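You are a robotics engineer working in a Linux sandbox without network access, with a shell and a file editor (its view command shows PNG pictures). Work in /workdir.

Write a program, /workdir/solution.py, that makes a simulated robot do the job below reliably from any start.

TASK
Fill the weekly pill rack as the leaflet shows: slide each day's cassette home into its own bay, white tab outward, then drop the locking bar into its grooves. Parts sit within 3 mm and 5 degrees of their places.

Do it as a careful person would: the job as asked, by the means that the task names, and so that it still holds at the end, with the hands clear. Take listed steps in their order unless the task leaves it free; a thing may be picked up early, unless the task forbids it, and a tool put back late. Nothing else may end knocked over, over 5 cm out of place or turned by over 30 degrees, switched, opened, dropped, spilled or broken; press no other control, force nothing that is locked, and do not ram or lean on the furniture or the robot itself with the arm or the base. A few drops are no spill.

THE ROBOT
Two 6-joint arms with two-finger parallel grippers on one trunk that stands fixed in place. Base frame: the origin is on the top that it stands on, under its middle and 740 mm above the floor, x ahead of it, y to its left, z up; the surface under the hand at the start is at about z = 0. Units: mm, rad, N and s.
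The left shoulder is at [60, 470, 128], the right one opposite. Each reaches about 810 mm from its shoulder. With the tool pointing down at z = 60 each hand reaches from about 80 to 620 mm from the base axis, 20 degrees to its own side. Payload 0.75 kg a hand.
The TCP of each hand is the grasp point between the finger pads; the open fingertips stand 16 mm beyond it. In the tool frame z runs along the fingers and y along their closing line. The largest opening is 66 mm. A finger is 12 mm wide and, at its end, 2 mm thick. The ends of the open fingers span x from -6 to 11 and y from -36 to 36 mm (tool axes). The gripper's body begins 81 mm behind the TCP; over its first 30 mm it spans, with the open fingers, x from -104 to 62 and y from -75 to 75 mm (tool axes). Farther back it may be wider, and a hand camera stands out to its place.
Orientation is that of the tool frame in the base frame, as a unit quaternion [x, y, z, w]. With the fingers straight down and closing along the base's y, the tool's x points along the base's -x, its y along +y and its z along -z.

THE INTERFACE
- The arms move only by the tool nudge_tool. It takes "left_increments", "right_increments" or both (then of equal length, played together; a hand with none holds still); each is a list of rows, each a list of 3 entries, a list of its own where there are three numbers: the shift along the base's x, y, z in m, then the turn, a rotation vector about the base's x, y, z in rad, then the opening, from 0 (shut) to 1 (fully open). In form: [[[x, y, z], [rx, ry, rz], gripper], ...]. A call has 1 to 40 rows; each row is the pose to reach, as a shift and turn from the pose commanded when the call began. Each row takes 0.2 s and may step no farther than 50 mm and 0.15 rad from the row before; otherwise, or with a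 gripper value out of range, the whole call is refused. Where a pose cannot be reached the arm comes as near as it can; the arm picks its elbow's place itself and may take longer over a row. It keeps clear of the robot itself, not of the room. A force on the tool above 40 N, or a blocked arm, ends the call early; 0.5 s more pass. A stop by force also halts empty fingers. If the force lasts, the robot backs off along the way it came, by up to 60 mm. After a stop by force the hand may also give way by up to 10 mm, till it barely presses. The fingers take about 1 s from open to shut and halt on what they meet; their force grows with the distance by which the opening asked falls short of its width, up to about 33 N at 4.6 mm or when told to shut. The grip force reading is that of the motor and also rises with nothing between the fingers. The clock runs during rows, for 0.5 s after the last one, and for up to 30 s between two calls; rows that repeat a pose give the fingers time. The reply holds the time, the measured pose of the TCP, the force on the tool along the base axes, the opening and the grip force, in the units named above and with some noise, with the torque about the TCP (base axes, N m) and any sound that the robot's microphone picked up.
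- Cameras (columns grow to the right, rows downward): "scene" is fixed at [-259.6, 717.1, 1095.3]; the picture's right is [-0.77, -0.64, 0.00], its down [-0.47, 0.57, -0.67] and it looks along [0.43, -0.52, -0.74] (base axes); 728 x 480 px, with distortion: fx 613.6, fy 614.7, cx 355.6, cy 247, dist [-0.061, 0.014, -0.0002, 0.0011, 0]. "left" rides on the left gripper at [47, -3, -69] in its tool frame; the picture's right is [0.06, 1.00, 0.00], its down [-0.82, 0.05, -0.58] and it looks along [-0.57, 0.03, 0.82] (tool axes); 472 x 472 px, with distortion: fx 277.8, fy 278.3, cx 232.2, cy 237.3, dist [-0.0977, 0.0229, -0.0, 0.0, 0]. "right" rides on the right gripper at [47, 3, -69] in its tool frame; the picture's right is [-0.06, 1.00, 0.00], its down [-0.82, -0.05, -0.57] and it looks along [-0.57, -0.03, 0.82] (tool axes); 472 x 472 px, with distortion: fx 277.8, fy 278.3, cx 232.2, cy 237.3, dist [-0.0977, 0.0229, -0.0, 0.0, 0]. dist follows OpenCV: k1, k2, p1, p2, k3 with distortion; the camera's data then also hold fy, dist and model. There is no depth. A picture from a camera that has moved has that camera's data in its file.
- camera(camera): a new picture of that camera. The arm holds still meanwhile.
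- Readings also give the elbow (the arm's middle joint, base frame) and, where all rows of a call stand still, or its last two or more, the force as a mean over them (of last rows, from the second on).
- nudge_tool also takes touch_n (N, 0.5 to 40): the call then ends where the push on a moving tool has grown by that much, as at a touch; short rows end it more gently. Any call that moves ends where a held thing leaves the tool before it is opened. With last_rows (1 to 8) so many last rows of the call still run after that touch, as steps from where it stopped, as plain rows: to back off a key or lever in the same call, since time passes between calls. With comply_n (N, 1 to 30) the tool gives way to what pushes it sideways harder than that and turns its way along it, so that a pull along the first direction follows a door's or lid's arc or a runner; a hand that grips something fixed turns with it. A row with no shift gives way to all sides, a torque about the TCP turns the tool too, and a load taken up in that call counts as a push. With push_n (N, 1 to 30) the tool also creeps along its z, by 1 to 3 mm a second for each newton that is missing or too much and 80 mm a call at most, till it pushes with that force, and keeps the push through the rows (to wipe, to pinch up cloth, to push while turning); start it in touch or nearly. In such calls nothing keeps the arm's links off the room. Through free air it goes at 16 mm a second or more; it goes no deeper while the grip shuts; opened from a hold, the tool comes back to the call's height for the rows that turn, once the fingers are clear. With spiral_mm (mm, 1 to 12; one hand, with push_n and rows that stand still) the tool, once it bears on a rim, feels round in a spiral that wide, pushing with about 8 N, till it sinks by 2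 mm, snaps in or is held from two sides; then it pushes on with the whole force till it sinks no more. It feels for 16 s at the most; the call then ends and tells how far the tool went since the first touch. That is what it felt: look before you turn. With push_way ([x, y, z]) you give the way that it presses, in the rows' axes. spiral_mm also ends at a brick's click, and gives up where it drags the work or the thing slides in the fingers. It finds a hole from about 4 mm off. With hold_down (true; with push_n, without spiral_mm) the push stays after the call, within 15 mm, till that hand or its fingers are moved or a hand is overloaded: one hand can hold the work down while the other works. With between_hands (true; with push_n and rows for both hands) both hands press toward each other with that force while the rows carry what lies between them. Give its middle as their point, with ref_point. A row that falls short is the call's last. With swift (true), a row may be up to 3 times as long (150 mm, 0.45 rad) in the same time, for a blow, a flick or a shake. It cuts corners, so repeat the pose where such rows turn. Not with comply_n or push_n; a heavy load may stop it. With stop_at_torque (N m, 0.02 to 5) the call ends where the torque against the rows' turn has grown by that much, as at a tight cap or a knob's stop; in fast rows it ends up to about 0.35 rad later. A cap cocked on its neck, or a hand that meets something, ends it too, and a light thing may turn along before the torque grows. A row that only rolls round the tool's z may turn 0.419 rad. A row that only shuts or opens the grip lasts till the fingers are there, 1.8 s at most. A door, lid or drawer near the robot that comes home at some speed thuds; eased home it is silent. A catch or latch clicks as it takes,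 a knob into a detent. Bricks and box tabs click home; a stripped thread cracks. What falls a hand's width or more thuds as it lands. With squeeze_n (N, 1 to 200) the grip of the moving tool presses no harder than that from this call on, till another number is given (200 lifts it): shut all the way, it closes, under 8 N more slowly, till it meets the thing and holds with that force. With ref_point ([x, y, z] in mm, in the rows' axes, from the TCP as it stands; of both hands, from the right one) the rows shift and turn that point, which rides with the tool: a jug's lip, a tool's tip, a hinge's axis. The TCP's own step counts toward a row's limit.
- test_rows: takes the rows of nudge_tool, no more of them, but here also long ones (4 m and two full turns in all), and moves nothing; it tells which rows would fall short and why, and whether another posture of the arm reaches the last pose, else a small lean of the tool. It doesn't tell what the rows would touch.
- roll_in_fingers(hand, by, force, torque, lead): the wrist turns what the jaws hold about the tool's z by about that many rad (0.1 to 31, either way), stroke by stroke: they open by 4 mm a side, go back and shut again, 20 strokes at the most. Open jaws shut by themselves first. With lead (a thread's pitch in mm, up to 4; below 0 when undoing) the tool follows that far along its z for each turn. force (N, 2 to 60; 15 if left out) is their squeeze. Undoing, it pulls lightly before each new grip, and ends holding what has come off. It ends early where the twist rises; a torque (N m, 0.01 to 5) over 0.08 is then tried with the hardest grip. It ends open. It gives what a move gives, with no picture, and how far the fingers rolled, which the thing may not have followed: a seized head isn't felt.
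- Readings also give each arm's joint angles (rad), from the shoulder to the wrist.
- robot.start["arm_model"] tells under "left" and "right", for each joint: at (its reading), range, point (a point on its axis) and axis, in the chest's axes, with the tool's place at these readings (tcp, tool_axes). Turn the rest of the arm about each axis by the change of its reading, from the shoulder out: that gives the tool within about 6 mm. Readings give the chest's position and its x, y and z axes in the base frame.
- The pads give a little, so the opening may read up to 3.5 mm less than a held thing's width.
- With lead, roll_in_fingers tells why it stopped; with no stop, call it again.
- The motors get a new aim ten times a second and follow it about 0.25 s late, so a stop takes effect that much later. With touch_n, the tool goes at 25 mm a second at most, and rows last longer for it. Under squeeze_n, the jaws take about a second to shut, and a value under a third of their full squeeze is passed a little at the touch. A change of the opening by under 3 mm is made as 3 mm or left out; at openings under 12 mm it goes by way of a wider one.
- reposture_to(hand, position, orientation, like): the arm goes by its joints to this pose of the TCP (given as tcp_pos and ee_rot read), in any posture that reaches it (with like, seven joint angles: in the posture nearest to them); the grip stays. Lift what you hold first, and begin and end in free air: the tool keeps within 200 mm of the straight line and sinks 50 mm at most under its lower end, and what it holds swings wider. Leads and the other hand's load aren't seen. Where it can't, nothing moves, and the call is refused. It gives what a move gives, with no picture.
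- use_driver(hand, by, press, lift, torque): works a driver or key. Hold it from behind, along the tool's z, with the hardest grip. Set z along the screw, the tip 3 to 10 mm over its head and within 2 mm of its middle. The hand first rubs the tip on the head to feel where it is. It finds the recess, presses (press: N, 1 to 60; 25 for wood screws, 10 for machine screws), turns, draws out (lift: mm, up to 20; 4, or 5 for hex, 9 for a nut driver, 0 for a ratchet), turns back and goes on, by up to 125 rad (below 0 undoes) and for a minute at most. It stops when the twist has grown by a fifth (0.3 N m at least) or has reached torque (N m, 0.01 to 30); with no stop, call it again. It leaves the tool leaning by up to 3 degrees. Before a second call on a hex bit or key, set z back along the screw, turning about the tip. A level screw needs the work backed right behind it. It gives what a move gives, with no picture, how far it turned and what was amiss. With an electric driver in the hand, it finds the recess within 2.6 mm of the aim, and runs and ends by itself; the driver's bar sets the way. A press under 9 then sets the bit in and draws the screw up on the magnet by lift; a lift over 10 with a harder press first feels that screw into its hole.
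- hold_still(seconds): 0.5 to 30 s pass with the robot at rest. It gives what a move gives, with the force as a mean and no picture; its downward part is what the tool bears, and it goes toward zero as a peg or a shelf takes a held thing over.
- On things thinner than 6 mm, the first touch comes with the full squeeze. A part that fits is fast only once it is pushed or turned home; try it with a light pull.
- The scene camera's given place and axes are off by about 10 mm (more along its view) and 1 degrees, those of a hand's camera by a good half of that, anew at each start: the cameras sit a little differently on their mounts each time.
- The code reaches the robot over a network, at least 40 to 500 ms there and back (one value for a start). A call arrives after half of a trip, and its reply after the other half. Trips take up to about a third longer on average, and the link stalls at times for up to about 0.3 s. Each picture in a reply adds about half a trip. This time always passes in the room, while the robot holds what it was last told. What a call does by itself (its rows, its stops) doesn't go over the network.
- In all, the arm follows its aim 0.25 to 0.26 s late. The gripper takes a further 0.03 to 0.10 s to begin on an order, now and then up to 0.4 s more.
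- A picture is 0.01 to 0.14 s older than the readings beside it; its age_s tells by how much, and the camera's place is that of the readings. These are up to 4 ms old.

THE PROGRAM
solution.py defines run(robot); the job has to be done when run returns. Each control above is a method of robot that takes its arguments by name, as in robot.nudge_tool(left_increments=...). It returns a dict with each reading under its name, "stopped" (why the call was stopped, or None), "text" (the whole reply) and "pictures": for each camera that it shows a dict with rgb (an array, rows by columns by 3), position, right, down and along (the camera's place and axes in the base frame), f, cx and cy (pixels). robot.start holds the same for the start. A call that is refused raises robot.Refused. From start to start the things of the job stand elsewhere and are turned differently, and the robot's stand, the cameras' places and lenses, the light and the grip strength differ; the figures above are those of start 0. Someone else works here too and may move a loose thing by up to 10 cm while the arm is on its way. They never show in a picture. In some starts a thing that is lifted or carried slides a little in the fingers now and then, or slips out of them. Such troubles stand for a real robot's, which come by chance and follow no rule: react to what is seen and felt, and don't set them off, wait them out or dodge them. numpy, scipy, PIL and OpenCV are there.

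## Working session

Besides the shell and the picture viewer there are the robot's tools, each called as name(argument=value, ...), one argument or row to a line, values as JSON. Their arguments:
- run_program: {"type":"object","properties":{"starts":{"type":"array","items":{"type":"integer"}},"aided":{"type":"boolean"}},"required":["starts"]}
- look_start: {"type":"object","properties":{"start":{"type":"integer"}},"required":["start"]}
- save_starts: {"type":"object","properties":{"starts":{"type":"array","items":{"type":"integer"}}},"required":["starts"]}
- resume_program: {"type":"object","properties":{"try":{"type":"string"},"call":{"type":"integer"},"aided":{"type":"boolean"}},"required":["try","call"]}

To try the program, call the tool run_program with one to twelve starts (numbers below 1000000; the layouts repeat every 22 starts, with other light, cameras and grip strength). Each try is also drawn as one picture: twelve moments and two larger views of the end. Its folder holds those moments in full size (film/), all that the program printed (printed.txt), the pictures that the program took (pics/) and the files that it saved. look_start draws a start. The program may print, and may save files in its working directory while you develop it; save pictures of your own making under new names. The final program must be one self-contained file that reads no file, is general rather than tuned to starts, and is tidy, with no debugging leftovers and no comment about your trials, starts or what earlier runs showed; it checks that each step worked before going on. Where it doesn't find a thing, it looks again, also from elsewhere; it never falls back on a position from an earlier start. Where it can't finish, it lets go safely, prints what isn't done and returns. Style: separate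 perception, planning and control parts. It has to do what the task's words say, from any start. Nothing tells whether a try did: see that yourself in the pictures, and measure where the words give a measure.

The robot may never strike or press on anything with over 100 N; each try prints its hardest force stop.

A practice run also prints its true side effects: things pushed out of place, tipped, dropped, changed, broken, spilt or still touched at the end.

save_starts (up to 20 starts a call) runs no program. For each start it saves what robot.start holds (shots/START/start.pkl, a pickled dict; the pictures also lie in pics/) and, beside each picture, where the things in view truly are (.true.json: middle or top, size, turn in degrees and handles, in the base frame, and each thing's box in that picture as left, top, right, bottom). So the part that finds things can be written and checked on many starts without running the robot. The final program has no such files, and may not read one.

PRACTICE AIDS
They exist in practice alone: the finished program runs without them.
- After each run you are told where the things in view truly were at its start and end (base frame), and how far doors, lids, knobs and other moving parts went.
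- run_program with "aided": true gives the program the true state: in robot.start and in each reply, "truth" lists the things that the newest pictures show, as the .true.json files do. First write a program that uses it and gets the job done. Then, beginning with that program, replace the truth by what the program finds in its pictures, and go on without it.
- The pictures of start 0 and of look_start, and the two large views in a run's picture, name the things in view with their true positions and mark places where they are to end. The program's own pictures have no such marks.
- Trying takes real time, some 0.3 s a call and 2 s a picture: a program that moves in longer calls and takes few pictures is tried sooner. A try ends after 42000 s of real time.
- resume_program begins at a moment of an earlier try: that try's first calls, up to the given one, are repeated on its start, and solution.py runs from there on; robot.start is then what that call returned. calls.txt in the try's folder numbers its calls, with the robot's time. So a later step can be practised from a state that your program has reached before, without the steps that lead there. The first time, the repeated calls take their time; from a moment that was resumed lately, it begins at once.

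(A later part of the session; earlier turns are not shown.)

```bash
cd /workdir && cat src/40_find.py src/50_map.py src/55_watch.py
```

```text
# ======================================================================================
# Perception: finding a thing whose place is not known
# ======================================================================================

WORK_AREA = box((-20, 700), (-700, 700), (-50, 400))
ON_TABLE = np.diag([30, 30, 0.1, 0.002, 0.002, 0.3]) ** 2  # what is known of a thing lying flat
ROUGHLY = spread(6, 0.06)  # how well a search places a thing


def search(view, camera, image, pattern, step, trials, reach, count):
    """The best poses of a pattern in an image that is zero where it tells nothing.

    Each trial pose is varied within the pattern's plane by up to `reach` along x and y.
    """
    straight = view.lens.straighten(np.where(view.blind, 0, image).astype(np.float32))
    template = pattern.coarse(step)
    border = np.round(np.array(reach) / step).astype(int)
    size = template.shape[::-1] + 2 * border
    from_cells = np.c_[step * X, step * Y, np.r_[(1 - size) * step / 2, 0]]
    chequer = 0.03 * (np.indices(size[::-1], np.float32).sum(0) % 2)  # keeps blanks from matching
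    found = []
    for trial in trials:
        plane = inverse(camera) @ trial @ pattern.frame
        warp = view.lens.pinhole @ (plane[:3, :3] @ from_cells + np.outer(plane[:3, 3], Z))
        flat = cv2.warpPerspective(straight, warp, tuple(size),
                                   flags=cv2.INTER_LINEAR | cv2.WARP_INVERSE_MAP)
        scores = cv2.matchTemplate(flat + chequer, template, cv2.TM_CCOEFF_NORMED)
        for _ in range(count):
            _, score, _, cell = cv2.minMaxLoc(scores)
            cv2.circle(scores, cell, 10, -1, -1)
            slide = shift(*(cell - border) * step)
            found.append((score, trial @ pattern.frame @ slide @ inverse(pattern.frame)))
    best = []
    for score, where in sorted(found, key=lambda item: -item[0]):
        if score > 0.3 and len(best) < count and box_distance(where[:3, 3], WORK_AREA) < 0:
            if all(separation(other, where) @ (1, 100) > 25 for other in best):
                best.append(where)
    return best


def middle_of_view(camera):
    """A spot on the table in the middle of what a hand camera sees well."""
    ahead = camera[:2, 2] / np.linalg.norm(camera[:2, 2])
    return camera[:2, 3] + 0.6 * camera[2, 3] * ahead


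def rack_guesses(view, camera):
    trials = [flat_pose(*middle_of_view(camera), yaw) for yaw in np.radians(np.arange(0, 360, 5))]
    return search(view, camera, view.ink, SHAPES[RACK].pattern, 2.5, trials, (280, 280), 3)


def leaflet_guesses(view, camera):
    """The leaflet stands ahead of the robot and faces it."""
    trials = [flat_pose(0, camera[1, 3], yaw) @ shift(0, distance)
              for yaw in np.radians(np.arange(-120, -59, 4))
              for distance in np.arange(max(camera[0, 3] + 150, 400), 800, 12)]
    return search(view, camera, view.ink, SHAPES[LEAFLET].pattern, 4, trials, (400, 12), 2)


def bar_guesses(view, camera):
    grey = np.where(view.blind, view.level, view.grey)
    darkness = 1 - grey / np.maximum(cv2.morphologyEx(grey, cv2.MORPH_CLOSE, square(45)), 20)
    darkness *= np.ptp(view.rgb / view.white, axis=2) < 0.35 * view.grey + 5
    trials = [flat_pose(*middle_of_view(camera), yaw) for yaw in np.radians(np.arange(0, 180, 2))]
    return search(view, camera, darkness, SHAPES[BAR].pattern, 2.5, trials, (300, 300), 4)


def colour_patches(view, camera, day):
    """The patches of a day's colour in the work area: a mask, and their spots on the table."""
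    spots, length = meet_plane(view.lens.rays, inverse(camera) @ shift(z=CASSETTE_TOP / 2))
    near = (spots > WORK_AREA[0, :2]).all(2) & (spots < WORK_AREA[1, :2]).all(2)
    mask = (view.days == DAYS.index(day)) & near & (view.blind == 0)
    mask = cv2.morphologyEx(mask.astype(np.uint8), cv2.MORPH_CLOSE, square(5))
    patches = []
    for contour in cv2.findContours(mask, cv2.RETR_EXTERNAL, cv2.CHAIN_APPROX_SIMPLE)[0]:
        hull = cv2.convexHull(contour)[:, 0]
        cv2.fillConvexPoly(mask, hull, 1)
        outline = spots[hull[:, 1], hull[:, 0]]
        if len(hull) > 3 and 200 < cv2.contourArea(outline) < 12000:
            patches.append((cv2.contourArea(outline), cv2.minAreaRect(outline)[0]))
    return mask, [spot for _, spot in sorted(patches, reverse=True)[:3]]


def cassette_guesses(view, camera, day):
    mask, spots = colour_patches(view, camera, day)
    guesses = []
    for spot in spots:
        trials = [flat_pose(*spot, yaw) for yaw in np.radians(np.arange(0, 180, 6))]
        guesses += search(view, camera, mask, SHAPES[day].pattern, 2, trials, (50, 50), 1)
    about = shift(0, TAIL + NOSE) @ turn(2, np.pi)
    return guesses + [guess @ about for guess in guesses]


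def guesses_for(name, view, camera):
    if name in DAYS:
        return cassette_guesses(view, camera, name)
    return {RACK: rack_guesses, LEAFLET: leaflet_guesses, BAR: bar_guesses}[name](view, camera)


def label_at_tail(view, day, where, covers):
    """Whether a cassette's top is coloured at the tail and clear at the nose."""
    levels = []
    for ys in ((TAIL + 1, LABEL_END - 1), (NOSE - 20, NOSE - 5)):
        points = apply(where, box_points(box((-10, 10), ys, [CASSETTE_TOP] * 2), 1.5))
        pixels = view.lens.project(points)
        pixels = pixels[view.shows(pixels) & ~covered(points, covers)]
        if len(pixels) < 0.3 * len(points):
            return False
        levels.append(np.percentile(sample(view.channel(day), pixels[None]), 65))
    return levels[0] > max(1.7 * levels[1], 0.1 * view.level)


def convincing(name, fit):
    if SHAPES[name].printed:
        return fit.likeness > (0.85 if name == RACK else 0.6)
    return fit.matched > 0.55 and fit.seen > 0.4


# ======================================================================================
# Map
# ======================================================================================

ENCODER_JITTER = spread(0.25, 0.001)


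class Map:
    """One Kalman filter over both arms' errors and the poses of all things.

    Its state also holds the error of the newest view alone, which the encoders' coarse
    steps cause.  A thing's part of the state is a small motion in the thing's own frame.
    """

    def __init__(self, models):
        self.models, self.poses = models, {}
        sizes = {**dict.fromkeys(HANDS, 18), "view": 6, **dict.fromkeys(SHAPES, 6)}
        ends = np.cumsum(list(sizes.values()))
        self.slots = {key: slice(end - size, end) for (key, size), end in zip(sizes.items(), ends)}
        self.covariance = np.zeros((ends[-1], ends[-1]))
        self.view, self.jitter = None, np.zeros(6)
        for hand in HANDS:
            self._reset(hand, np.diag(ArmModel.ERROR_SIZES**2))

    def _reset(self, key, covariance):
        slot = self.slots[key]
        self.covariance[slot], self.covariance[:, slot] = 0, 0
        self.covariance[slot, slot] = covariance

    def put(self, name, where, uncertainty):
        """Enter a thing anew; the uncertainty is given along the base's axes."""
        self.poses[name] = where
        self._reset(name, carried(uncertainty, pose(where[:3, :3].T)))

    def forget(self, name):
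        self.poses.pop(name, None)

    def loosen(self, name, mm, rad):
        """Allow for a thing having been nudged along the table."""
        slot = self.slots[name]
        self.covariance[slot, slot] += np.diag([mm, mm, 0, 0, 0, rad]) ** 2

    def begin_view(self, view):
        self.view, self.jitter = view, np.zeros(6)
        self._reset("view", ENCODER_JITTER)
        slot = self.slots[view.hand]
        drift = 0.01 * ArmModel.ERROR_SIZES * (np.arange(18) < 12)
        self.covariance[slot, slot] += np.diag(drift**2)

    def camera(self):
        """The best estimate of the newest view's camera pose."""
        return self.view.camera @ from_motion(self.jitter)

    def _observe_thing(self, name):
        camera, by_errors = self.view.model.camera_sensitivity(self.view.joints)
        where = inverse(camera @ from_motion(self.jitter)) @ self.poses[name]
        slopes = np.zeros((6, len(self.covariance)))
        slopes[:, self.slots[self.view.hand]] = -by_errors
        slopes[:, self.slots["view"]] = -np.eye(6)
        slopes[:, self.slots[name]] = adjoint(where)
        return where, slopes

    def _observe_fingers(self):
        slopes = np.zeros((6, len(self.covariance)))
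        slopes[:, self.slots[self.view.hand]][:, 12:] = -np.eye(6)
        return inverse(self.view.model.mount), slopes

    def expect(self, name):
        """A thing's pose in the newest view's camera frame, and the covariance of that."""
        where, slopes = self._observe_thing(name)
        return where, slopes @ self.covariance @ slopes.T

    def surprise(self, name, fit):
        """Squared Mahalanobis distance of a fit from what is expected."""
        where, uncertainty = self.expect(name)
        miss = to_motion(fit.pose @ inverse(where))
        return miss @ np.linalg.solve(uncertainty + fit.covariance(), miss)

    def surprise_if_put(self, name, where, uncertainty, fit):
        trial = copy.copy(self)
        trial.poses, trial.covariance = dict(self.poses), self.covariance.copy()
        trial.put(name, where, uncertainty)
        return trial.surprise(name, fit)

    def _advance(self, step):
        for hand, model in self.models.items():
            model.set_errors(model.errors + step[self.slots[hand]])
        self.jitter = self.jitter + step[self.slots["view"]]
        for name in self.poses:
            self.poses[name] = self.poses[name] @ from_motion(step[self.slots[name]])

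    def _update(self, observe, fit):
        moved, noise = np.zeros(len(self.covariance)), fit.covariance()
        for _ in range(3):
            where, slopes = observe()
            shared = slopes @ self.covariance
            gain = np.linalg.solve(shared @ slopes.T + noise, shared).T
            total = gain @ (to_motion(fit.pose @ inverse(where)) + slopes @ moved)
            self._advance(total - moved)
            moved = total
        self.covariance -= gain @ shared
        self.covariance = (self.covariance + self.covariance.T) / 2

    def add_thing(self, name, fit):
        self._update(lambda: self._observe_thing(name), fit)

    def add_fingers(self, fit):
        self._update(self._observe_fingers, fit)


class Watcher:
    """Keeps the map up to date with each picture, and finds what is missing from it."""

    SURPRISING = 30.0  # a fit that is this far from the map means that the thing has moved
    IN_HAND = np.diag([0.5, 3, 2, 0.05, 0.01, 0.01]) ** 2  # how a held thing may have slid

    def __init__(self, world):
        self.world = world
        self.loose = list(SHAPES)  # the things that are neither in a hand nor in the rack
        self.hints = {}  # spots where a missing thing may be
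        self.bar_facing = X
        self.load = []  # the thing in the hand that took the newest picture, as a cover

    def covers(self, name):
        to_camera = inverse(self.world.camera())
        return self.load + [(to_camera @ where, SHAPES[other].boxes)
                            for other, where in self.world.poses.items() if other != name]

    def see(self, view, held=None, in_hand=None):
        """Take in a view; returns the names of the things that it showed."""
        self.world.begin_view(view)
        self.load = [(inverse(view.model.mount) @ in_hand, SHAPES[held].boxes)] if held else []
        known = [name for name in self.loose if name in self.world.poses]
        seen = {name for name in known if self._follow(name)}
        return seen | {name for name in self.loose
                       if name not in self.world.poses and self._find(name)}

    def _share_in_view(self, name, where):
        """How much of a thing the newest view would show, and how far away that is."""
        view, shape = self.world.view, SHAPES[name]
        points = shape.points
        if shape.printed:
            inked = shape.pattern.image > 0.5
            points = np.c_[shape.pattern.x[inked], shape.pattern.y[inked]][::20]
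            points = apply(shape.pattern.frame, np.c_[points, np.zeros(len(points))])
        points = apply(where, points)
        shown = view.shows(view.lens.project(points)) & ~covered(points, self.covers(name))
        return shown.mean(), points[shown], np.linalg.norm(points.mean(0))

    def _follow(self, name):
        world, view = self.world, self.world.view
        where, uncertainty = world.expect(name)
        share, points, distance = self._share_in_view(name, where)
        if share < (0.05 if name == RACK else 0.4) or distance > 600:
            return False
        slopes = view.lens.sensitivity(points[::10], np.full((len(points[::10]), 2), 0.7))
        reach = 3 + 3 * np.sqrt(((slopes @ uncertainty) * slopes).sum(1).max())
        if reach < 24:
            fit = fit_thing(view, name, where, 4 * uncertainty + carried(spread(1, 0.01), where),
                            max(reach, 6), self.covers(name))
            if convincing(name, fit) and self._enter(name, fit, world.poses[name]):
                return True
        if share > 0.3 and self._find(name):
            return True
        if share > 0.8 and distance < 350 and reach < 12:
            self.hints[name] = [world.poses[name][:2, 3]]
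            world.forget(name)
        return False

    def _find(self, name):
        view, camera, covers = self.world.view, self.world.camera(), self.covers(name)
        found = []
        for guess in guesses_for(name, view, camera):
            if name == BAR and guess[:3, 1] @ self.bar_facing < 0:
                guess = guess @ turn(2, np.pi)
            where = inverse(camera) @ guess
            fit = fit_thing(view, name, where, carried(ROUGHLY, where), 10, covers)
            if (convincing(name, fit) and self._share_in_view(name, fit.pose)[0] > 0.4
                    and (name not in DAYS or label_at_tail(view, name, fit.pose, covers))):
                found.append((fit.likeness + fit.matched, fit, guess))
        if found:
            return self._enter(name, *max(found, key=lambda item: item[0])[1:])
        if name in DAYS:
            self.hints.setdefault(name, []).extend(colour_patches(view, camera, name)[1][:1])
        return False

    def _enter(self, name, fit, resting):
        """Add a fit to the map; `resting` gives the height and the side that the thing lies on."""
        world = self.world
        before = world.poses.get(name)
        if before is None or world.surprise(name, fit) > self.SURPRISING:
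            seen = world.camera() @ fit.pose
            slide = turn(2, yaw_of(seen) - yaw_of(resting)) @ pose(resting[:3, :3])
            place = shift(*seen[:2, 3], resting[2, 3]) @ slide
            if world.surprise_if_put(name, place, ON_TABLE, fit) > self.SURPRISING:
                return False
            world.put(name, place, ON_TABLE)
        world.add_thing(name, fit)
        self.hints.pop(name, None)
        if name == BAR:
            self.bar_facing = world.poses[BAR][:3, 1]
        return True

    def in_hand(self, name, before):
        """The held thing's pose in the tool frame by the newest view, or None."""
        view = self.world.view
        where = inverse(view.model.mount) @ before
        self.load = []
        for slid, reach in ((1, 6), (9, 20)):
            fit = fit_thing(view, name, where, carried(slid * self.IN_HAND, where), reach,
                            self.covers(name))
            if fit.matched > 0.6:
                return view.model.mount @ fit.pose
        return None

    def in_bay(self, day, depths):
        """A cassette's pose in the rack's frame, looked for at these depths of its bay."""
        view, rack = self.world.view, inverse(self.world.camera()) @ self.world.poses[RACK]
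        guided = np.diag([0.7, 4, 0.2, 0.002, 0.002, 0.015]) ** 2
        found = []
        for depth in depths:
            where = rack @ shift(bay_x(day), depth, FLOOR)
            fit = fit_thing(view, day, where, carried(guided, where), 8, self.covers(day))
            if fit.matched > 0.55:
                found.append((fit.matched * fit.seen, inverse(rack) @ fit.pose))
        return max(found, key=lambda item: item[0])[1] if found else None
```

```bash
cd /workdir && cat src/60_plan.py src/70_control.py
```

```text
# ======================================================================================
# Planning
# ======================================================================================

ROBOT_BOXES = np.array([box((-80, 50), (-50, 50), (0, 70)), box((-200, 30), (-30, 30), (70, 700)),
                        box((-100, 120), (410, 530), (0, 170)),
                        box((-100, 120), (-530, -410), (0, 170))])
HAND_POINTS = np.concatenate([box_points(box((-104, 62), (-75, 75), (-140, -81)), 25),
                              box_points(box((28, 78), (-24, 24), (-100, -56)), 17),
                              box_points(box((-50, 50), (-45, 45), (-260, -140)), 35)])
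TRAVEL_HEIGHT = 40.0  # of the fingertips, or of the underside of what they hold
HOVER = 42.0  # above a grasp, for the last look
LANE = box((-150, 150), (-205, MOUTH), (0, 50))  # in the rack's frame, to be kept free


def hand_points(opening):
    """Points on the gripper, in the tool frame."""
    fingers = [(x, side * (opening / 2 + y), FINGERTIP[2] - h)
               for h in (0, 6, 13, 21, 30, 40, 52, 66, 82) for side in (-1, 1)
               for x in np.linspace(-1 - 0.37 * h, 10 + 0.25 * h, 4)
               for y in np.linspace(0, 2 + 0.47 * h, 3)]
    return np.r_[fingers, HAND_POINTS]


def swing(model, start, end, part):
    """A pose on the way from one tool pose to another, going round the shoulder."""
    first, last = model.joints(start), model.joints(end)
    tool = model.tool(first + part * (last - first))
    foot = apply(model.base, model.built.shoulder)[:2]
    radii = [np.linalg.norm(p[:2, 3] - foot) for p in (start, end, tool)]
    tool[:2, 3] = foot + (tool[:2, 3] - foot) * np.interp(part, (0, 1), radii[:2]) / radii[2]
    tool[2, 3] = np.interp(part, (0, 1), (start[2, 3], end[2, 3]))
    return tool


@dataclass
class Grasp:
    tool: np.ndarray  # in the thing's frame, as the fingers close
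    held: np.ndarray  # the same once the pads have squared the thing up
    fits: bool  # whether the thing can be put into the rack with it
    cost: float


def grasps_of(name):
    """The ways to take a thing, the plainest first."""
    spots = [(0, 0, SIGN_LOW - 2)] if name == BAR else [(0, -19, 5), (0, 2, 5)]
    grasps = []
    for (k, spot), about, pitch, roll in itertools.product(
            enumerate(spots), (0, 1), (0, 0.2, -0.2, 0.45, -0.45), (0, 0.14, -0.14, 0.26, -0.26)):
        held = tool_pose(spot, np.pi / 2 + about * np.pi, pitch)
        rolled = shift(0, 0, 14 * abs(roll)) @ shift(*spot) @ turn(1, roll) @ pose(held[:3, :3])
        fits = k == 0 and not about and not roll and abs(pitch) < 0.3
        grasps.append(Grasp(rolled @ shift(*-FINGERTIP), held @ shift(*-FINGERTIP), fits,
                            2 * abs(pitch) + 8 * abs(roll) + 0.1 * about + 0.05 * k))
    return sorted(grasps, key=lambda grasp: grasp.cost)


def width_of(name):
    return 2 * (SIGN_HALF if name == BAR else CASSETTE_HALF)


def lead_side(day):
    """The side of the nose's corner that enters first; the tail swings to the same side."""
    return (1, -1, 1, -1, 1, 1, -1)[DAYS.index(day)]


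def at_bay(day, depth, aside=0.0, height=0.0, yaw=0.0, dip=0.02):
    """A cassette's pose in the rack's frame, by the middle of its nose's lower edge."""
    side = lead_side(day)
    return (shift(bay_x(day) + side * aside, MOUTH + depth, FLOOR + height)
            @ turn(2, side * yaw) @ turn(0, -dip) @ shift(0, -NOSE))


def at_grooves(height, across=0.0, lean=0.0):
    """The bar's pose in the rack's frame, by its lower front edge; it leans to the front."""
    return shift(0, GROOVE - 5 + across, POST_TOP + height) @ turn(0, lean) @ shift(0, 5)


ENTRY_YAW, BAR_LEAN = 0.17, 0.2


def fitting_poses(name):
    """The poses in the rack's frame through which a held thing is put in."""
    if name == BAR:
        return [at_grooves(20, 4, BAR_LEAN), at_grooves(FLOOR - POST_TOP)]
    return [at_bay(name, -12, -1, 30, ENTRY_YAW), at_bay(name, -12, -1, 1, ENTRY_YAW),
            at_bay(name, -6, -2, 0, ENTRY_YAW), at_bay(name, 6, 2, 0, ENTRY_YAW), at_bay(name, 30)]


class Planner:
    def __init__(self, world):
        self.world, self.models = world, world.models
        self.grasps = {name: grasps_of(name) for name in (BAR, *DAYS)}

    def reaches(self, hand, tool, spare=1.0):
        model = self.models[hand]
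        joints, limits = model.joints(tool), model.built.limits
        if joints is None or joints[4] < 0.3:
            return False
        straightness = joints[2] + model.errors[2] - model.built.kink
        return (straightness > 0.15 + 0.2 * spare and (joints > limits[:, 0] + 0.06 * spare).all()
                and (joints < limits[:, 1] - 0.06 * spare).all())

    def gaps(self, points, ignore=()):
        """The distance of points from each thing."""
        gaps = {"robot": box_distance(points[:, None], ROBOT_BOXES).min()}
        for name, where in self.world.poses.items():
            if name not in ignore:
                local, boxes = apply(inverse(where), points), SHAPES[name].boxes
                rough = box_distance(local, np.array([boxes[:, 0].min(0), boxes[:, 1].max(0)]))
                near = local[rough < 60]
                gaps[name] = box_distance(near[:, None], boxes).min() if len(near) else 60.0
        return gaps

    def clearance(self, points, ignore=()):
        return min(self.gaps(points, ignore).values())

    def _raised(self, hand, tool, points, height, back):
        """The tool lifted till its lowest point has the height, and drawn in till it reaches."""
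        tool = shift(-back, 0, max(0, height - apply(tool, points)[:, 2].min())) @ tool
        inward = self.models[hand].built.shoulder[:2] - tool[:2, 3]
        steps = (shift(*k * inward / np.linalg.norm(inward)) @ tool for k in range(0, 160, 8))
        return next((step for step in steps if self.reaches(hand, step, 0.3)), None)

    def route(self, hand, start, end, points, ignore=()):
        """Tool poses to swing through: up, across clear of everything, and down."""
        model = self.models[hand]
        for back, height in itertools.product((0, 70, 140), (TRAVEL_HEIGHT, 58, 90, 140, 200)):
            vias = [self._raised(hand, p, points, height, b) for p, b in
                    ((start, 0), (start, back), (end, back), (end, 0))]
            if any(via is None for via in vias):
                continue
            way = [swing(model, a, b, part) for a, b in zip(vias, vias[1:])
                   for part in np.linspace(0, 1, 2 + int(separation(a, b) @ (1 / 12, 10)))]
            ends = min(self.clearance(apply(p, points), ignore) for p in (start, end))
            if all(model.joints(p) is not None
                   and self.clearance(apply(p, points), ignore) > min(6, ends - 1) for p in way):
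                return vias + [end]
        raise Trouble(f"no free way for the {hand} hand")

    def viewpoints(self, hand, spot, distance, heading=None):
        """Tool poses from which the camera sees a spot between the fingers, the plainest first."""
        model = self.models[hand]
        bearing = np.arctan2(*(spot - model.built.shoulder)[1::-1])
        middle = bearing if heading is None else heading
        in_tool = apply(model.mount, distance * np.array([0, -0.05, 1]))
        points = hand_points(FULL_OPENING)
        ways = itertools.product((0, 0.4, -0.4, 0.8, -0.8, 1.3, -1.3), (-0.25, 0, 0.25, 0.5, -0.45))
        for aside, pitch in sorted(ways, key=lambda way: abs(way[0]) + 1.5 * abs(way[1] + 0.1)):
            tool = tool_pose(spot, middle + aside, pitch) @ shift(*-in_tool)
            placed = apply(tool, points)
            if (self.reaches(hand, tool) and placed[:, 2].min() > TRAVEL_HEIGHT
                    and self.clearance(placed) > 15 and self._keeps_off_leaflet(placed)):
                yield tool

    def _keeps_off_leaflet(self, points):
        """Until the leaflet is found, the hands stay near the robot or above its height."""
        unknown = box((440, 2000), (-2000, 2000), (0, LEAFLET_TOP + 20))
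        return LEAFLET in self.world.poses or box_distance(points, unknown).min() > 0

    def opening_for(self, hand, name, tool, spare=1.0):
        """The opening with which a hand can come down on a grasp, or None."""
        above = shift(z=HOVER) @ tool
        if self.reaches(hand, tool, spare) and self.reaches(hand, above, 0.7 * spare):
            for extra in (20, 14, 9):
                opening = min(width_of(name) + extra, FULL_OPENING)
                points = hand_points(opening)
                if all(self.clearance(apply(p, points), [name]) > 2 + 2 * spare
                       for p in (tool, above)):
                    return opening
        return None

    def lane_gaps(self, name, grasp):
        """The room that each thing leaves for putting one in with a grasp."""
        points = np.r_[apply(grasp.held, hand_points(width_of(name) + 12)), SHAPES[name].skin]
        rack = self.world.poses[RACK]
        return self.gaps(np.concatenate([apply(rack @ p, points) for p in fitting_poses(name)]),
                         [name, RACK])

    def fitting_ways(self, name):
        """The hands and grasps that reach for putting a thing in."""
        rack = self.world.poses[RACK]
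        return [(hand, grasp) for grasp in self.grasps[name] if grasp.fits for hand in HANDS
                if all(self.reaches(hand, rack @ p @ grasp.held) for p in fitting_poses(name))]

    def picks(self, name, where, ways=None, spare=1.0):
        """The hands and grasps that can take a thing at a pose."""
        for hand, grasp in ways or ((h, g) for g in self.grasps[name] for h in HANDS):
            if self.opening_for(hand, name, where @ grasp.tool, spare):
                yield hand, grasp

    def free_places(self, name, near):
        """Poses on the table with room around them and out of the rack's lane, nearest first."""
        spots = np.stack(np.meshgrid(np.arange(140, 521, 20), np.arange(-440, 441, 20)), -1)
        spots = np.c_[spots.reshape(-1, 2), np.full(spots.size // 2, 11)]
        spine = np.linspace(-1, 1, 9)[:, None] * (BAR_HALF * X if name == BAR else NOSE * Y)
        obstacles = [(where, SHAPES[other].boxes) for other, where in self.world.poses.items()
                     if other != name] + [(np.eye(4), ROBOT_BOXES)]
        if name != BAR or any(day in self.world.poses for day in DAYS):
            obstacles.append((self.world.poses[RACK], grown([LANE], -15)))
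        places = []
        for yaw in yaw_of(self.world.poses[RACK]) + np.radians(np.arange(-150, 181, 30)):
            points = spots[:, None] + apply(turn(2, yaw), spine)
            room = np.min([box_distance(apply(inverse(where), points)[:, :, None], boxes).min((1, 2))
                           for where, boxes in obstacles], axis=0)
            turned = np.arccos(np.cos(yaw - yaw_of(near)))
            costs = np.linalg.norm(spots - near[:3, 3], axis=1) + 30 * turned
            costs += 8 * np.maximum(60 - room, 0)
            places += [(cost, *spot[:2], yaw) for cost, spot in zip(costs[room > 32], spots[room > 32])]
        return (flat_pose(*place[1:]) for place in sorted(places))

    def relocation(self, name):
        """A hand, a grasp and a free place from which the thing can then be put in."""
        where = self.world.poses[name]
        picks = list(itertools.islice(self.picks(name, where), 12))
        onward = self.fitting_ways(name)
        onward = [way for way in onward if way[1] is onward[0][1]]
        for place in self.free_places(name, where) if picks else ():
            if not onward or any(self.picks(name, place, onward, spare=1.8)):
                for hand, grasp in picks:
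                    if grasp.cost < picks[0][1].cost + 0.5 and self.opening_for(
                            hand, name, place @ grasp.held, spare=1.3):
                        return hand, grasp, place
        raise Trouble(f"no way to move the {name}")

    def push_pose(self, x, start, end, height):
        """A hand, and its tool's pose about the pushing edge, for a stroke along the rack's y."""
        rack, points = self.world.poses[RACK], hand_points(0)
        ways = [tool_pose((0, 0, 0), np.pi / 2, pitch) @ shift(1, 0, -FINGERTIP[2])
                for pitch in (0.3, 0.2)]
        ways += [tool_pose((0, 0, 0), -np.pi / 2, pitch) @ shift(-9, 0, -FINGERTIP[2])
                 for pitch in (-0.12, -0.03)]
        for way, hand in itertools.product(ways, HANDS):
            tools = [rack @ shift(x, y, z) @ way
                     for y, z in ((start, height + 35), (start, height), (end, height))]
            if all(self.reaches(hand, tool, 0.7) and
                   self.clearance(apply(tool, points), [RACK]) > 3 for tool in tools):
                return hand, way
        raise Trouble("no way to push")


# ======================================================================================
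# Control
# ======================================================================================

ROW_LIMITS = np.array([49.0, 0.148])  # the longest step and turn that a row is given
REST_ROWS = 2


def eased(count):
    """Parts of a way for `count` rows, slow at both ends."""
    parts = np.arange(1, count + 1) / count
    return (parts + (1 - np.cos(np.pi * parts)) / 2) / 2


class Arm:
    """Brings a hand to true poses, although its joints stick and sag.

    Friction makes each joint trail its aim, on the side that it came from.  So the aim
    leads by that play, and by a bias that is learnt from where the joint comes to rest.
    """

    PLAY = np.array([0.0042, 0.0075, 0.0055, 0.0012, 0.0012, 0.002])
    ENCODER_STEP = 0.0015

    def __init__(self, robot, hand, model):
        self.robot, self.hand, self.model = robot, hand, model
        self._read(robot.start)
        self.aim = model.built.forward(self.joints)
        self.opening = FULL_OPENING
        self.bias, self.sense = np.zeros((2, 6))
        self.held, self.in_hand = None, None

    def _read(self, reply):
        self.joints = six_joints(reply[f"{self.hand}_joint angles"])
        self.width = reply[f"{self.hand}_grip_width"]

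    @property
    def tool(self):
        return self.model.tool(self.joints)

    def _send(self, aims, **options):
        """Play tool poses as rows; False if the call ended early."""
        poses = [self.aim]
        for target in aims:
            count = int(np.ceil(max(*separation(poses[-1], target) / ROW_LIMITS, 1)))
            poses += [blend(poses[-1], target, k / count) for k in range(1, count + 1)]
        for first in range(1, len(poses), 40):
            rows = [[((p[:3, 3] - self.aim[:3, 3]) / 1000).tolist(),
                     to_motion(p @ inverse(self.aim))[3:].tolist(), self.opening / FULL_OPENING]
                    for p in poses[first:first + 40]]
            reply = self.robot.nudge_tool(**{f"{self.hand}_increments": rows}, **options)
            self._read(reply)
            if reply["stopped"] or "out of reach" in reply["text"]:
                self.aim, self.sense = self.model.built.forward(self.joints + self.bias), np.zeros(6)
                return False
            self.aim = poses[first + len(rows) - 1]
        return True

    def follow(self, path, learn=True, **options):
        """Go through tool poses, one for each row, and come to rest."""
        start, aims = self.joints, []
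        reached = start.copy()
        for tool in path:
            wanted = self.model.joints(tool)
            if wanted is None:
                raise Trouble(f"the {self.hand} arm is too short for a move")
            moves = np.abs(wanted - reached) > 0.8 * self.ENCODER_STEP
            self.sense = np.where(moves, np.sign(wanted - reached), self.sense)
            reached = np.where(moves, wanted, reached)
            aims.append(self.model.built.forward(reached + self.bias + self.sense * self.PLAY))
        done = self._send(aims + aims[-1:] * REST_ROWS, **options)
        if done and learn:
            self.bias += 0.6 * (reached - self.joints)
        return done

    def straight(self, *targets, step=12.0, **options):
        """Go along straight lines, by about `step` mm a row."""
        path, start = [], self.tool
        for target in targets:
            count = int(np.ceil(max(*separation(start, target) / (step, step / 250), 2)))
            path += [blend(start, target, part) for part in eased(count)]
            start = target
        return self.follow(path, **options)

    def swing_through(self, vias):
        path, start = [], self.tool
        for via in vias:
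            length, angle = separation(start, via)
            if length > 0.5 or angle > 0.005:
                turned = np.abs(self.model.joints(via) - self.model.joints(start)).max()
                count = int(np.ceil(max(length / 28, angle / 0.1, turned / 0.1, 2)))
                path += [swing(self.model, start, via, part) for part in eased(count)]
                start = via
        return not path or self.follow(path)

    def settle(self, target, point, tolerance, tries=5):
        """Correct until a point of the tool is where the target pose has it."""
        for _ in range(tries):
            miss = np.linalg.norm(apply(self.tool, point) - apply(target, point), axis=-1).max()
            if miss < tolerance or not self.straight(target):
                break
        return miss

    def grip(self, opening, **options):
        self.opening = opening
        return self._send([self.aim] * 3, **options)
```

```bash
cd /workdir && cat src/80_task.py; for f in dev/build.py dev/rec.py dev/e6.py dev/hook.py dev/replay.py dev/show.py; do echo "#### $f"; cat $f; done
```

```text
# ======================================================================================
# Task
# ======================================================================================

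SQUEEZE = {**dict.fromkeys(DAYS, 22), BAR: 30}
SURVEY = {"right": [(470, -120), (270, -130), (400, -380), (150, -230), (330, -540), (130, -60)],
          "left": [(330, 0), (470, 190), (250, 210), (480, 360), (130, 130), (280, 400)]}


class Job:
    def __init__(self, robot):
        self.robot = robot
        models = {hand: ArmModel(robot.start, hand) for hand in HANDS}
        self.arms = {hand: Arm(robot, hand, models[hand]) for hand in HANDS}
        self.lenses = {hand: Lens(robot.start["pictures"][hand]) for hand in HANDS}
        self.world = Map(models)
        self.watcher, self.planner = Watcher(self.world), Planner(self.world)
        self.depths = {}  # how far along its bay each cassette is that has been slid in
        self.bar_seated = False

    # ---- moving and looking ----

    def body(self, arm):
        """Points on a hand and on what it holds, in the tool frame."""
        if arm.held:
            return np.r_[hand_points(arm.width), apply(arm.in_hand, SHAPES[arm.held].skin)]
        return hand_points(max(arm.width, arm.opening))

    def check(self, arm, done):
        if arm.held and arm.width < width_of(arm.held) - 8:
            name = arm.held
            self.let_go(arm, FULL_OPENING / 2)
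            self.watcher.hints[name] = [self.world.poses.pop(name)[:2, 3]]
            raise Trouble(f"the {name} slipped out of the fingers")
        if not done:
            raise Trouble(f"the {arm.hand} arm was stopped")

    def rest_pose(self, arm):
        return tool_pose(arm.model.built.shoulder + (230, 0, 60), 0)

    def park(self, arm):
        if np.linalg.norm((arm.tool - self.rest_pose(arm))[:3, 3]) > 40:
            self.check(arm, arm.swing_through(
                self.planner.route(arm.hand, arm.tool, self.rest_pose(arm), self.body(arm))))

    def go(self, arm, target):
        """Travel to a pose, with the other arm out of the way."""
        for other in self.arms.values():
            if other is not arm:
                self.park(other)
        self.check(arm, arm.swing_through(
            self.planner.route(arm.hand, arm.tool, target, self.body(arm))))

    def take_view(self, arm):
        picture = self.robot.camera(camera=arm.hand)["pictures"][arm.hand]
        return View(arm.hand, self.lenses[arm.hand], arm.model, picture, arm.width)

    def look(self, arm):
        """Take a picture and update the map, and the pose of what the hand holds."""
        seen = self.watcher.see(self.take_view(arm), arm.held, arm.in_hand)
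        if arm.held:
            in_hand = self.watcher.in_hand(arm.held, arm.in_hand)
            if in_hand is None:
                raise Trouble(f"the {arm.held} has turned in the fingers")
            arm.in_hand = in_hand
        return seen

    def look_at(self, spot, distance, hands=HANDS, heading=None, choice=0):
        """Look at a spot with the nearer hand that can; None if neither can."""
        spot = np.r_[spot, 10][:3]
        for hand in sorted(hands, key=lambda hand: np.linalg.norm(
                self.arms[hand].model.built.shoulder - spot)):
            arm = self.arms[hand]
            tools = list(itertools.islice(self.planner.viewpoints(hand, spot, distance, heading),
                                          choice + 1))
            if tools and not arm.held:
                self.go(arm, tools[-1])
                if arm.opening < FULL_OPENING:
                    arm.grip(FULL_OPENING)
                return self.look(arm)
        return None

    def calibrate_cameras(self):
        """Each camera's mount follows from where it sees its own fingers."""
        for arm in self.arms.values():
            for opening in (30, 48, FULL_OPENING):
                arm.grip(opening)
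                self.world.begin_view(self.take_view(arm))
                fit = fit_fingers(self.world.view)
                if fit.matched > 0.7:
                    self.world.add_fingers(fit)

    def missing(self):
        return [name for name in self.watcher.loose if name not in self.world.poses]

    def follow_hints(self, choice):
        for name in self.missing():
            for spot in self.watcher.hints.pop(name, [])[::-1][:3]:
                for distance in (260, 380):
                    if name not in self.world.poses:
                        self.look_at(spot, distance, choice=choice)

    def find_everything(self):
        """Look where missing things were glimpsed, then all over, each time from elsewhere."""
        for round_ in range(3):
            if LEAFLET in self.world.poses:
                self.follow_hints(3 * round_)
            for hand, spots in SURVEY.items():
                for spot in spots:
                    if self.missing():
                        self.look_at(spot, 400 - 50 * round_, [hand], choice=3 * round_)
            self.follow_hints(3 * round_ + 1)
        if self.missing():
            raise Trouble("not found: " + ", ".join(self.missing()))

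    # ---- taking and laying down ----

    def pick(self, name, hand, grasp):
        arm, poses = self.arms[hand], self.world.poses
        expected = poses[name]
        self.go(arm, shift(z=HOVER) @ expected @ grasp.tool)
        if arm.opening < FULL_OPENING:
            arm.grip(FULL_OPENING)
        self.world.loosen(name, 2, 0.02)
        if name not in self.look(arm):
            self.world.forget(name)
            self.watcher.hints[name] = [expected[:2, 3]]
            raise Trouble(f"the {name} is not where it was")
        opening = self.planner.opening_for(hand, name, poses[name] @ grasp.tool, spare=0.3)
        if separation(expected, poses[name]) @ (1, 100) > 25 or not opening:
            raise Trouble(f"the {name} has to be approached anew")
        arm.grip(opening)
        target = poses[name] @ grasp.tool
        self.check(arm, arm.straight(shift(z=HOVER - 12) @ target, shift(z=2) @ target))
        arm.settle(target, FINGERTIP, 1.5, tries=3)
        arm.grip(0, squeeze_n=SQUEEZE[name])
        if abs(arm.width - width_of(name) + 1) > 4:
            arm.grip(opening)
            self.world.loosen(name, 5, 0.1)
            raise Trouble(f"the fingers did not close on the {name}")
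        # The pads centre the thing and square it up; the rest stays as it lay.
        offset = to_motion(inverse(poses[name] @ grasp.tool) @ arm.tool) * (1, 0, 1, 0, 1, 0)
        arm.held, arm.in_hand = name, inverse(grasp.held @ from_motion(offset))
        arm.taken_from = poses.pop(name)
        self.watcher.loose.remove(name)
        self.check(arm, arm.straight(shift(z=HOVER - 6) @ arm.tool))

    def let_go(self, arm, opening):
        """Open the fingers; what they held is then a loose thing again."""
        name, where = arm.held, arm.tool @ arm.in_hand
        arm.held = None
        arm.grip(opening)
        self.watcher.loose.append(name)
        self.world.put(name, flat_pose(*where[:2, 3], yaw_of(where)), ON_TABLE / 100)

    def holding_at(self, arm, where):
        """The tool pose that brings the held thing to a pose."""
        return where @ inverse(arm.in_hand)

    def lay_down(self, arm, place):
        name = arm.held
        self.go(arm, self.holding_at(arm, shift(z=TRAVEL_HEIGHT - 4) @ place))
        self.look(arm)
        target = self.holding_at(arm, place)
        if self.planner.clearance(apply(target, self.body(arm))) < 2:
            raise Trouble(f"the place for the {name} is not free any more")
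        self.check(arm, arm.straight(shift(z=6) @ target, shift(z=-0.5) @ target))
        self.let_go(arm, width_of(name) + 12)
        self.check(arm, arm.straight(shift(z=HOVER) @ arm.tool))
        arm.grip(FULL_OPENING)
        self.look(arm)

    def relocate(self, name):
        hand, grasp, place = self.planner.relocation(name)
        self.pick(name, hand, grasp)
        self.lay_down(self.arms[hand], place)

    def fetch(self, name):
        """Take a thing so that it can be put in; None if something had to be moved first."""
        ways = self.planner.fitting_ways(name)
        if not ways:
            raise Trouble(f"the place for the {name} is out of reach")
        gaps = self.planner.lane_gaps(name, ways[0][1])
        for other in (*DAYS, BAR):
            if gaps.get(other, 60) < 8:
                return self.relocate(other)
        for hand, grasp in self.planner.picks(name, self.world.poses[name], ways):
            self.pick(name, hand, grasp)
            return self.arms[hand]
        return self.relocate(name)

    # ---- putting in ----

    def in_rack(self, arm):
        """The held thing's pose in the rack's frame, by the newest picture."""
        tool = self.world.camera() @ inverse(arm.model.mount)
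        return inverse(self.world.poses[RACK]) @ tool @ arm.in_hand

    def rack_target(self, arm, where):
        return self.holding_at(arm, self.world.poses[RACK] @ where)

    def look_at_rack(self, arm, nudged=0.0):
        self.world.loosen(RACK, 0.3 + nudged, 0.002 + nudged / 150)
        if RACK not in self.look(arm):
            raise Trouble("the rack is not where it was")

    def line_up(self, arm, where, point, tolerance):
        """Bring a point of the held thing to where a pose in the rack's frame has it."""
        for _ in range(5):
            arm.settle(self.rack_target(arm, where), apply(arm.in_hand, point), 0.8 * tolerance)
            self.check(arm, True)
            self.look_at_rack(arm)
            miss = np.linalg.norm(apply(self.in_rack(arm), point) - apply(where, point), axis=-1)
            if miss.max() < tolerance:
                return

    def slide_in(self, arm, day):
        """One corner of the nose goes in first and is laid against its wall, then the other."""
        def bay(*place):
            return self.rack_target(arm, at_bay(day, *place))

        self.go(arm, bay(-12, -1, 34, ENTRY_YAW))
        self.look_at_rack(arm)
        self.check(arm, arm.straight(bay(-12, -1, 4, ENTRY_YAW)))
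        for _ in range(4):
            self.line_up(arm, at_bay(day, -7, -2, 1.5, ENTRY_YAW), NOSE * Y, 1.5)
            self.check(arm, arm.straight(bay(0.5, -2, -0.3, ENTRY_YAW), bay(1.5, 2.5, -0.3, ENTRY_YAW),
                                         bay(8, 2, -0.3, 0.8 * ENTRY_YAW), step=3, learn=False))
            self.look_at_rack(arm, nudged=3)
            if apply(self.in_rack(arm), NOSE * Y)[1] > MOUTH + 3:
                break
            self.check(arm, arm.straight(bay(-8, 0, 2, ENTRY_YAW)))
        else:
            raise Trouble(f"the {day} cassette does not enter its bay")
        self.check(arm, arm.straight(bay(14, 0, 0, 0.03), bay(30, 0, 0, 0, 0.005), step=5, learn=False))
        depth = (inverse(self.world.poses[RACK]) @ arm.tool @ arm.in_hand)[1, 3]
        self.let_go(arm, width_of(day) + 10)
        self.watcher.loose.remove(day)
        self.world.forget(day)
        self.depths[day] = depth
        self.check(arm, arm.straight(shift(z=HOVER) @ arm.tool))
        arm.grip(FULL_OPENING)
        self.look_at_rack(arm, nudged=3)
        self.measure_depth(day, [depth])

    def measure_depth(self, day, likely):
        where = self.watcher.in_bay(day, likely)
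        if where is None:
            where = self.watcher.in_bay(day, np.arange(MOUTH - NOSE, HOME + 3, 5))
        if where is None:
            raise Trouble(f"the {day} cassette does not show in its bay")
        self.depths[day] = where[1, 3]

    def push_home(self, day):
        x = bay_x(day) * 0.98
        start, end = self.depths[day] + TAB_END - 7, HOME + TAB_END + 1.5
        height = FLOOR + (2.5 if start > APRON_EDGE else 4)
        hand, way = self.planner.push_pose(x, start, end, height)
        arm = self.arms[hand]

        def tip(y, z):
            return self.world.poses[RACK] @ shift(x, y, z) @ way

        self.go(arm, tip(start, height + 35))
        arm.grip(0, squeeze_n=8)
        self.check(arm, arm.straight(tip(start, height + 2)))
        arm.settle(tip(start, height), FINGERTIP, 1.2, tries=3)
        self.check(arm, arm.straight(tip(end, height), step=8, learn=False))
        self.check(arm, arm.straight(tip(end - 25, height + 3), tip(end - 45, height + 35)))
        arm.grip(FULL_OPENING)
        self.look_at_rack(arm, nudged=3)
        self.measure_depth(day, [HOME, HOME - 5])

    def advance(self, day):
        if day in self.depths:
            return self.push_home(day)
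        arm = self.fetch(day)
        if arm:
            self.slide_in(arm, day)

    def is_home(self, day):
        return self.depths.get(day, -100) > HOME - 1.2

    # ---- the whole job ----

    def recover(self):
        """After a step has failed: hands up and empty."""
        for arm in self.arms.values():
            if arm.held:
                self.lay_down(arm, arm.taken_from)

    def persist(self, step, finished, tries):
        """Repeat a step, whatever goes wrong in it, until its aim is met."""
        for _ in range(tries):
            if finished():
                return
            try:
                self.recover()
                self.find_everything()
                step()
            except Trouble as trouble:
                print(f"Trying again: {trouble}.")
        if not finished():
            raise Trouble("too many tries")
#### dev/build.py
import glob,sys
def source(upto='99',extra=()):
    s=''
    for f in sorted(glob.glob('/workdir/src/[0-9]*')):
        if f.split('/')[-1][:2]<=upto: s+=open(f).read()
    s=s.replace('@PRINT@',open('/workdir/dev/print.txt').read())
    s=s.replace('@LEAFLET@',open('/workdir/dev/leaflet.txt').read())
    for e in extra: s+='\n'+open(e).read()
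    return s.rstrip('\n')+'\n'
if __name__=='__main__':
    upto=sys.argv[1] if len(sys.argv)>1 else '99'
    open('/workdir/solution.py','w').write(source(upto,sys.argv[2:]))
    open('/workdir/dev/sol.py','w').write(source(upto))
#### dev/rec.py
import pickle as _pk
class Rec:
    def __init__(s,robot):
        s.r=robot; s.start=robot.start; s.log=[('start',{},robot.start)]; s.Refused=robot.Refused; s.tag=''; s.states={}
    def __getattr__(s,n):
        f=getattr(s.r,n)
        def g(**kw):
            o=f(**kw); s.log.append((n,dict(kw,tag=s.tag),o)); return o
        return g
    def save(s): _pk.dump(s.log,open('log.pkl','wb')); _pk.dump(s.states,open('states.pkl','wb'))
def tname(n):
    if 'rack' in n: return RACK
    if 'bar' in n: return BAR
    if 'leaflet' in n: return LEAFLET
    return n.split()[0].capitalize()
def truth_poses(tr):
    return {tname(t['name']):shift(0,0,t['foot_top_z'][0])@flat_pose(t['centre'][0],t['centre'][1],np.radians(t['yaw'])) for t in tr}
_dbg=open('dbg.txt','w')
def dbg(*a): print(*a,file=_dbg,flush=True)
np.set_printoptions(precision=2,suppress=True,linewidth=170)
#### dev/e6.py
def run(robot):
    job=Job(robot); job.calibrate_cameras()
    for day in DAYS[:3]:
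        job.persist(lambda: job.advance(day), lambda: job.is_home(day), 7)
#### dev/hook.py
def _wrap(cls,n,show=None):
    f=getattr(cls,n)
    def g(self,*a,**k):
        d=' '.join(x if isinstance(x,str) else getattr(x,'hand','') for x in a)
        r=self.robot; old=r.tag; r.tag=n+' '+d; dbg('>',n,d,'call',len(r.log)-1)
        try: return f(self,*a,**k)
        except Trouble as e:
            if not hasattr(e,'told'): e.told=1; dbg('!! Trouble',e,'call',len(r.log)-1)
            raise
        finally: r.tag=old
    setattr(cls,n,g)
for _n in 'pick lay_down slide_in push_home seat_bar shift_rack recover stand_up'.split():
    if hasattr(Job,_n): _wrap(Job,_n)
_look=Job.look
def _l(self,arm):
    r=self.robot; before=set(self.world.poses); ih=arm.in_hand
    try: seen=_look(self,arm)
    finally: r.states[len(r.log)-1]=({h:m.errors for h,m in self.world.models.items()},dict(self.world.poses),self.world.jitter,arm.held,arm.in_hand,dict(self.depths))
    s='  look#%d %s %s'%(len(r.log)-1,arm.hand[0],','.join(n[:3] for n in seen))
    if before-set(self.world.poses): s+=' LOST '+str(before-set(self.world.poses))
    if arm.held:
        s+=' slid '+str((to_motion(inverse(ih)@arm.in_hand)*[1,1,1,1e3,1e3,1e3]).round(1))
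        if RACK in seen and not r.tag.startswith('lay'):
            w=self.in_rack(arm)
            if arm.held in DAYS: s+=' nose '+str((to_motion(w@shift(0,NOSE))*[1,1,1,1e3,1e3,1e3]-[bay_x(arm.held),MOUTH,FLOOR,0,0,0]).round(1))
            else: s+=' bar '+str((to_motion(w)*[1,1,1,1e3,1e3,1e3]-[0,GROOVE,POST_TOP,0,0,0]).round(1))
    dbg(s); return seen
Job.look=_l
_md=Job.measure_depth
def _m(self,day,*a):
    r=_md(self,day,*a); dbg('  depth',day,round(self.depths.get(day,-999),1),'rack',self.world.poses[RACK][:2,3].round(1),round(np.degrees(yaw_of(self.world.poses[RACK])),1)); return r
Job.measure_depth=_m
_run0=run
def run(robot):
    robot=Rec(robot)
    try: _run0(robot)
    finally: robot.save()
#### dev/replay.py
# offline replay of a logged run with the current sources; stops at call `upto`; returns the Job
from tools import *
import glob
class Stop(Exception): pass
class Fake:
    class Refused(Exception): pass
    def __init__(s,L,upto): s.L=L; s.i=0; s.start=L[0][2]; s.upto=upto
    def __getattr__(s,n):
        def g(**kw):
            if s.i>=s.upto or s.i+1>=len(s.L) or s.L[s.i+1][0]!=n: raise Stop(s.i)
            s.i+=1; return s.L[s.i][2]
        return g
def load(run):
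    d=glob.glob('/workdir/runs/'+run+'*')[0]
    return pickle.load(open(d+'/log.pkl','rb')),pickle.load(open(d+'/states.pkl','rb'))
def at(run,c,prev=None):
    """view of call c with the map of the look before it"""
    L,S=load(run); st=L[0][2]
    h=L[c][1]['camera']; w=[o[h+'_grip_width'] for _,_,o in L[:c] if h+'_grip_width' in o][-1]
    E,P,jit,held,ih,depths=S[prev or max(k for k in S if k<c)]; m=ArmModel(st,h); m.set_errors(E[h])
    return View(h,Lens(st['pictures'][h]),m,L[c][2]['pictures'][h],w),P,ih
#### dev/show.py
# usage: show.py run scale call call ...
from tools import *
import glob
d=glob.glob('/workdir/runs/'+sys.argv[1]+'*')[0]
L=pickle.load(open(d+'/log.pkl','rb')); S=pickle.load(open(d+'/states.pkl','rb')); st=L[0][2]
ims=[];lab=[]
for c in map(int,sys.argv[3:]):
    h=L[c][1]['camera']; w=[o[h+'_grip_width'] for _,_,o in L[:c] if h+'_grip_width' in o][-1]
    E,P,jit,held,ih,depths=S[c]; m=ArmModel(st,h); m.set_errors(E[h])
    v=View(h,Lens(st['pictures'][h]),m,L[c][2]['pictures'][h],w); C=inverse(v.camera@from_motion(jit))
    items=[(SHAPES[n],C@p) for n,p in P.items()]
    if held: items.append((SHAPES[held],inverse(m.mount)@ih))
    if RACK in P: items+=[(SHAPES[n],C@P[RACK]@shift(bay_x(n),y,FLOOR)) for n,y in depths.items()]
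    ims.append(draw(v,items)); lab.append(str(c))
mont(ims,'/workdir/v/a.png',min(len(ims),4),float(sys.argv[2])/2,labels=lab)
```

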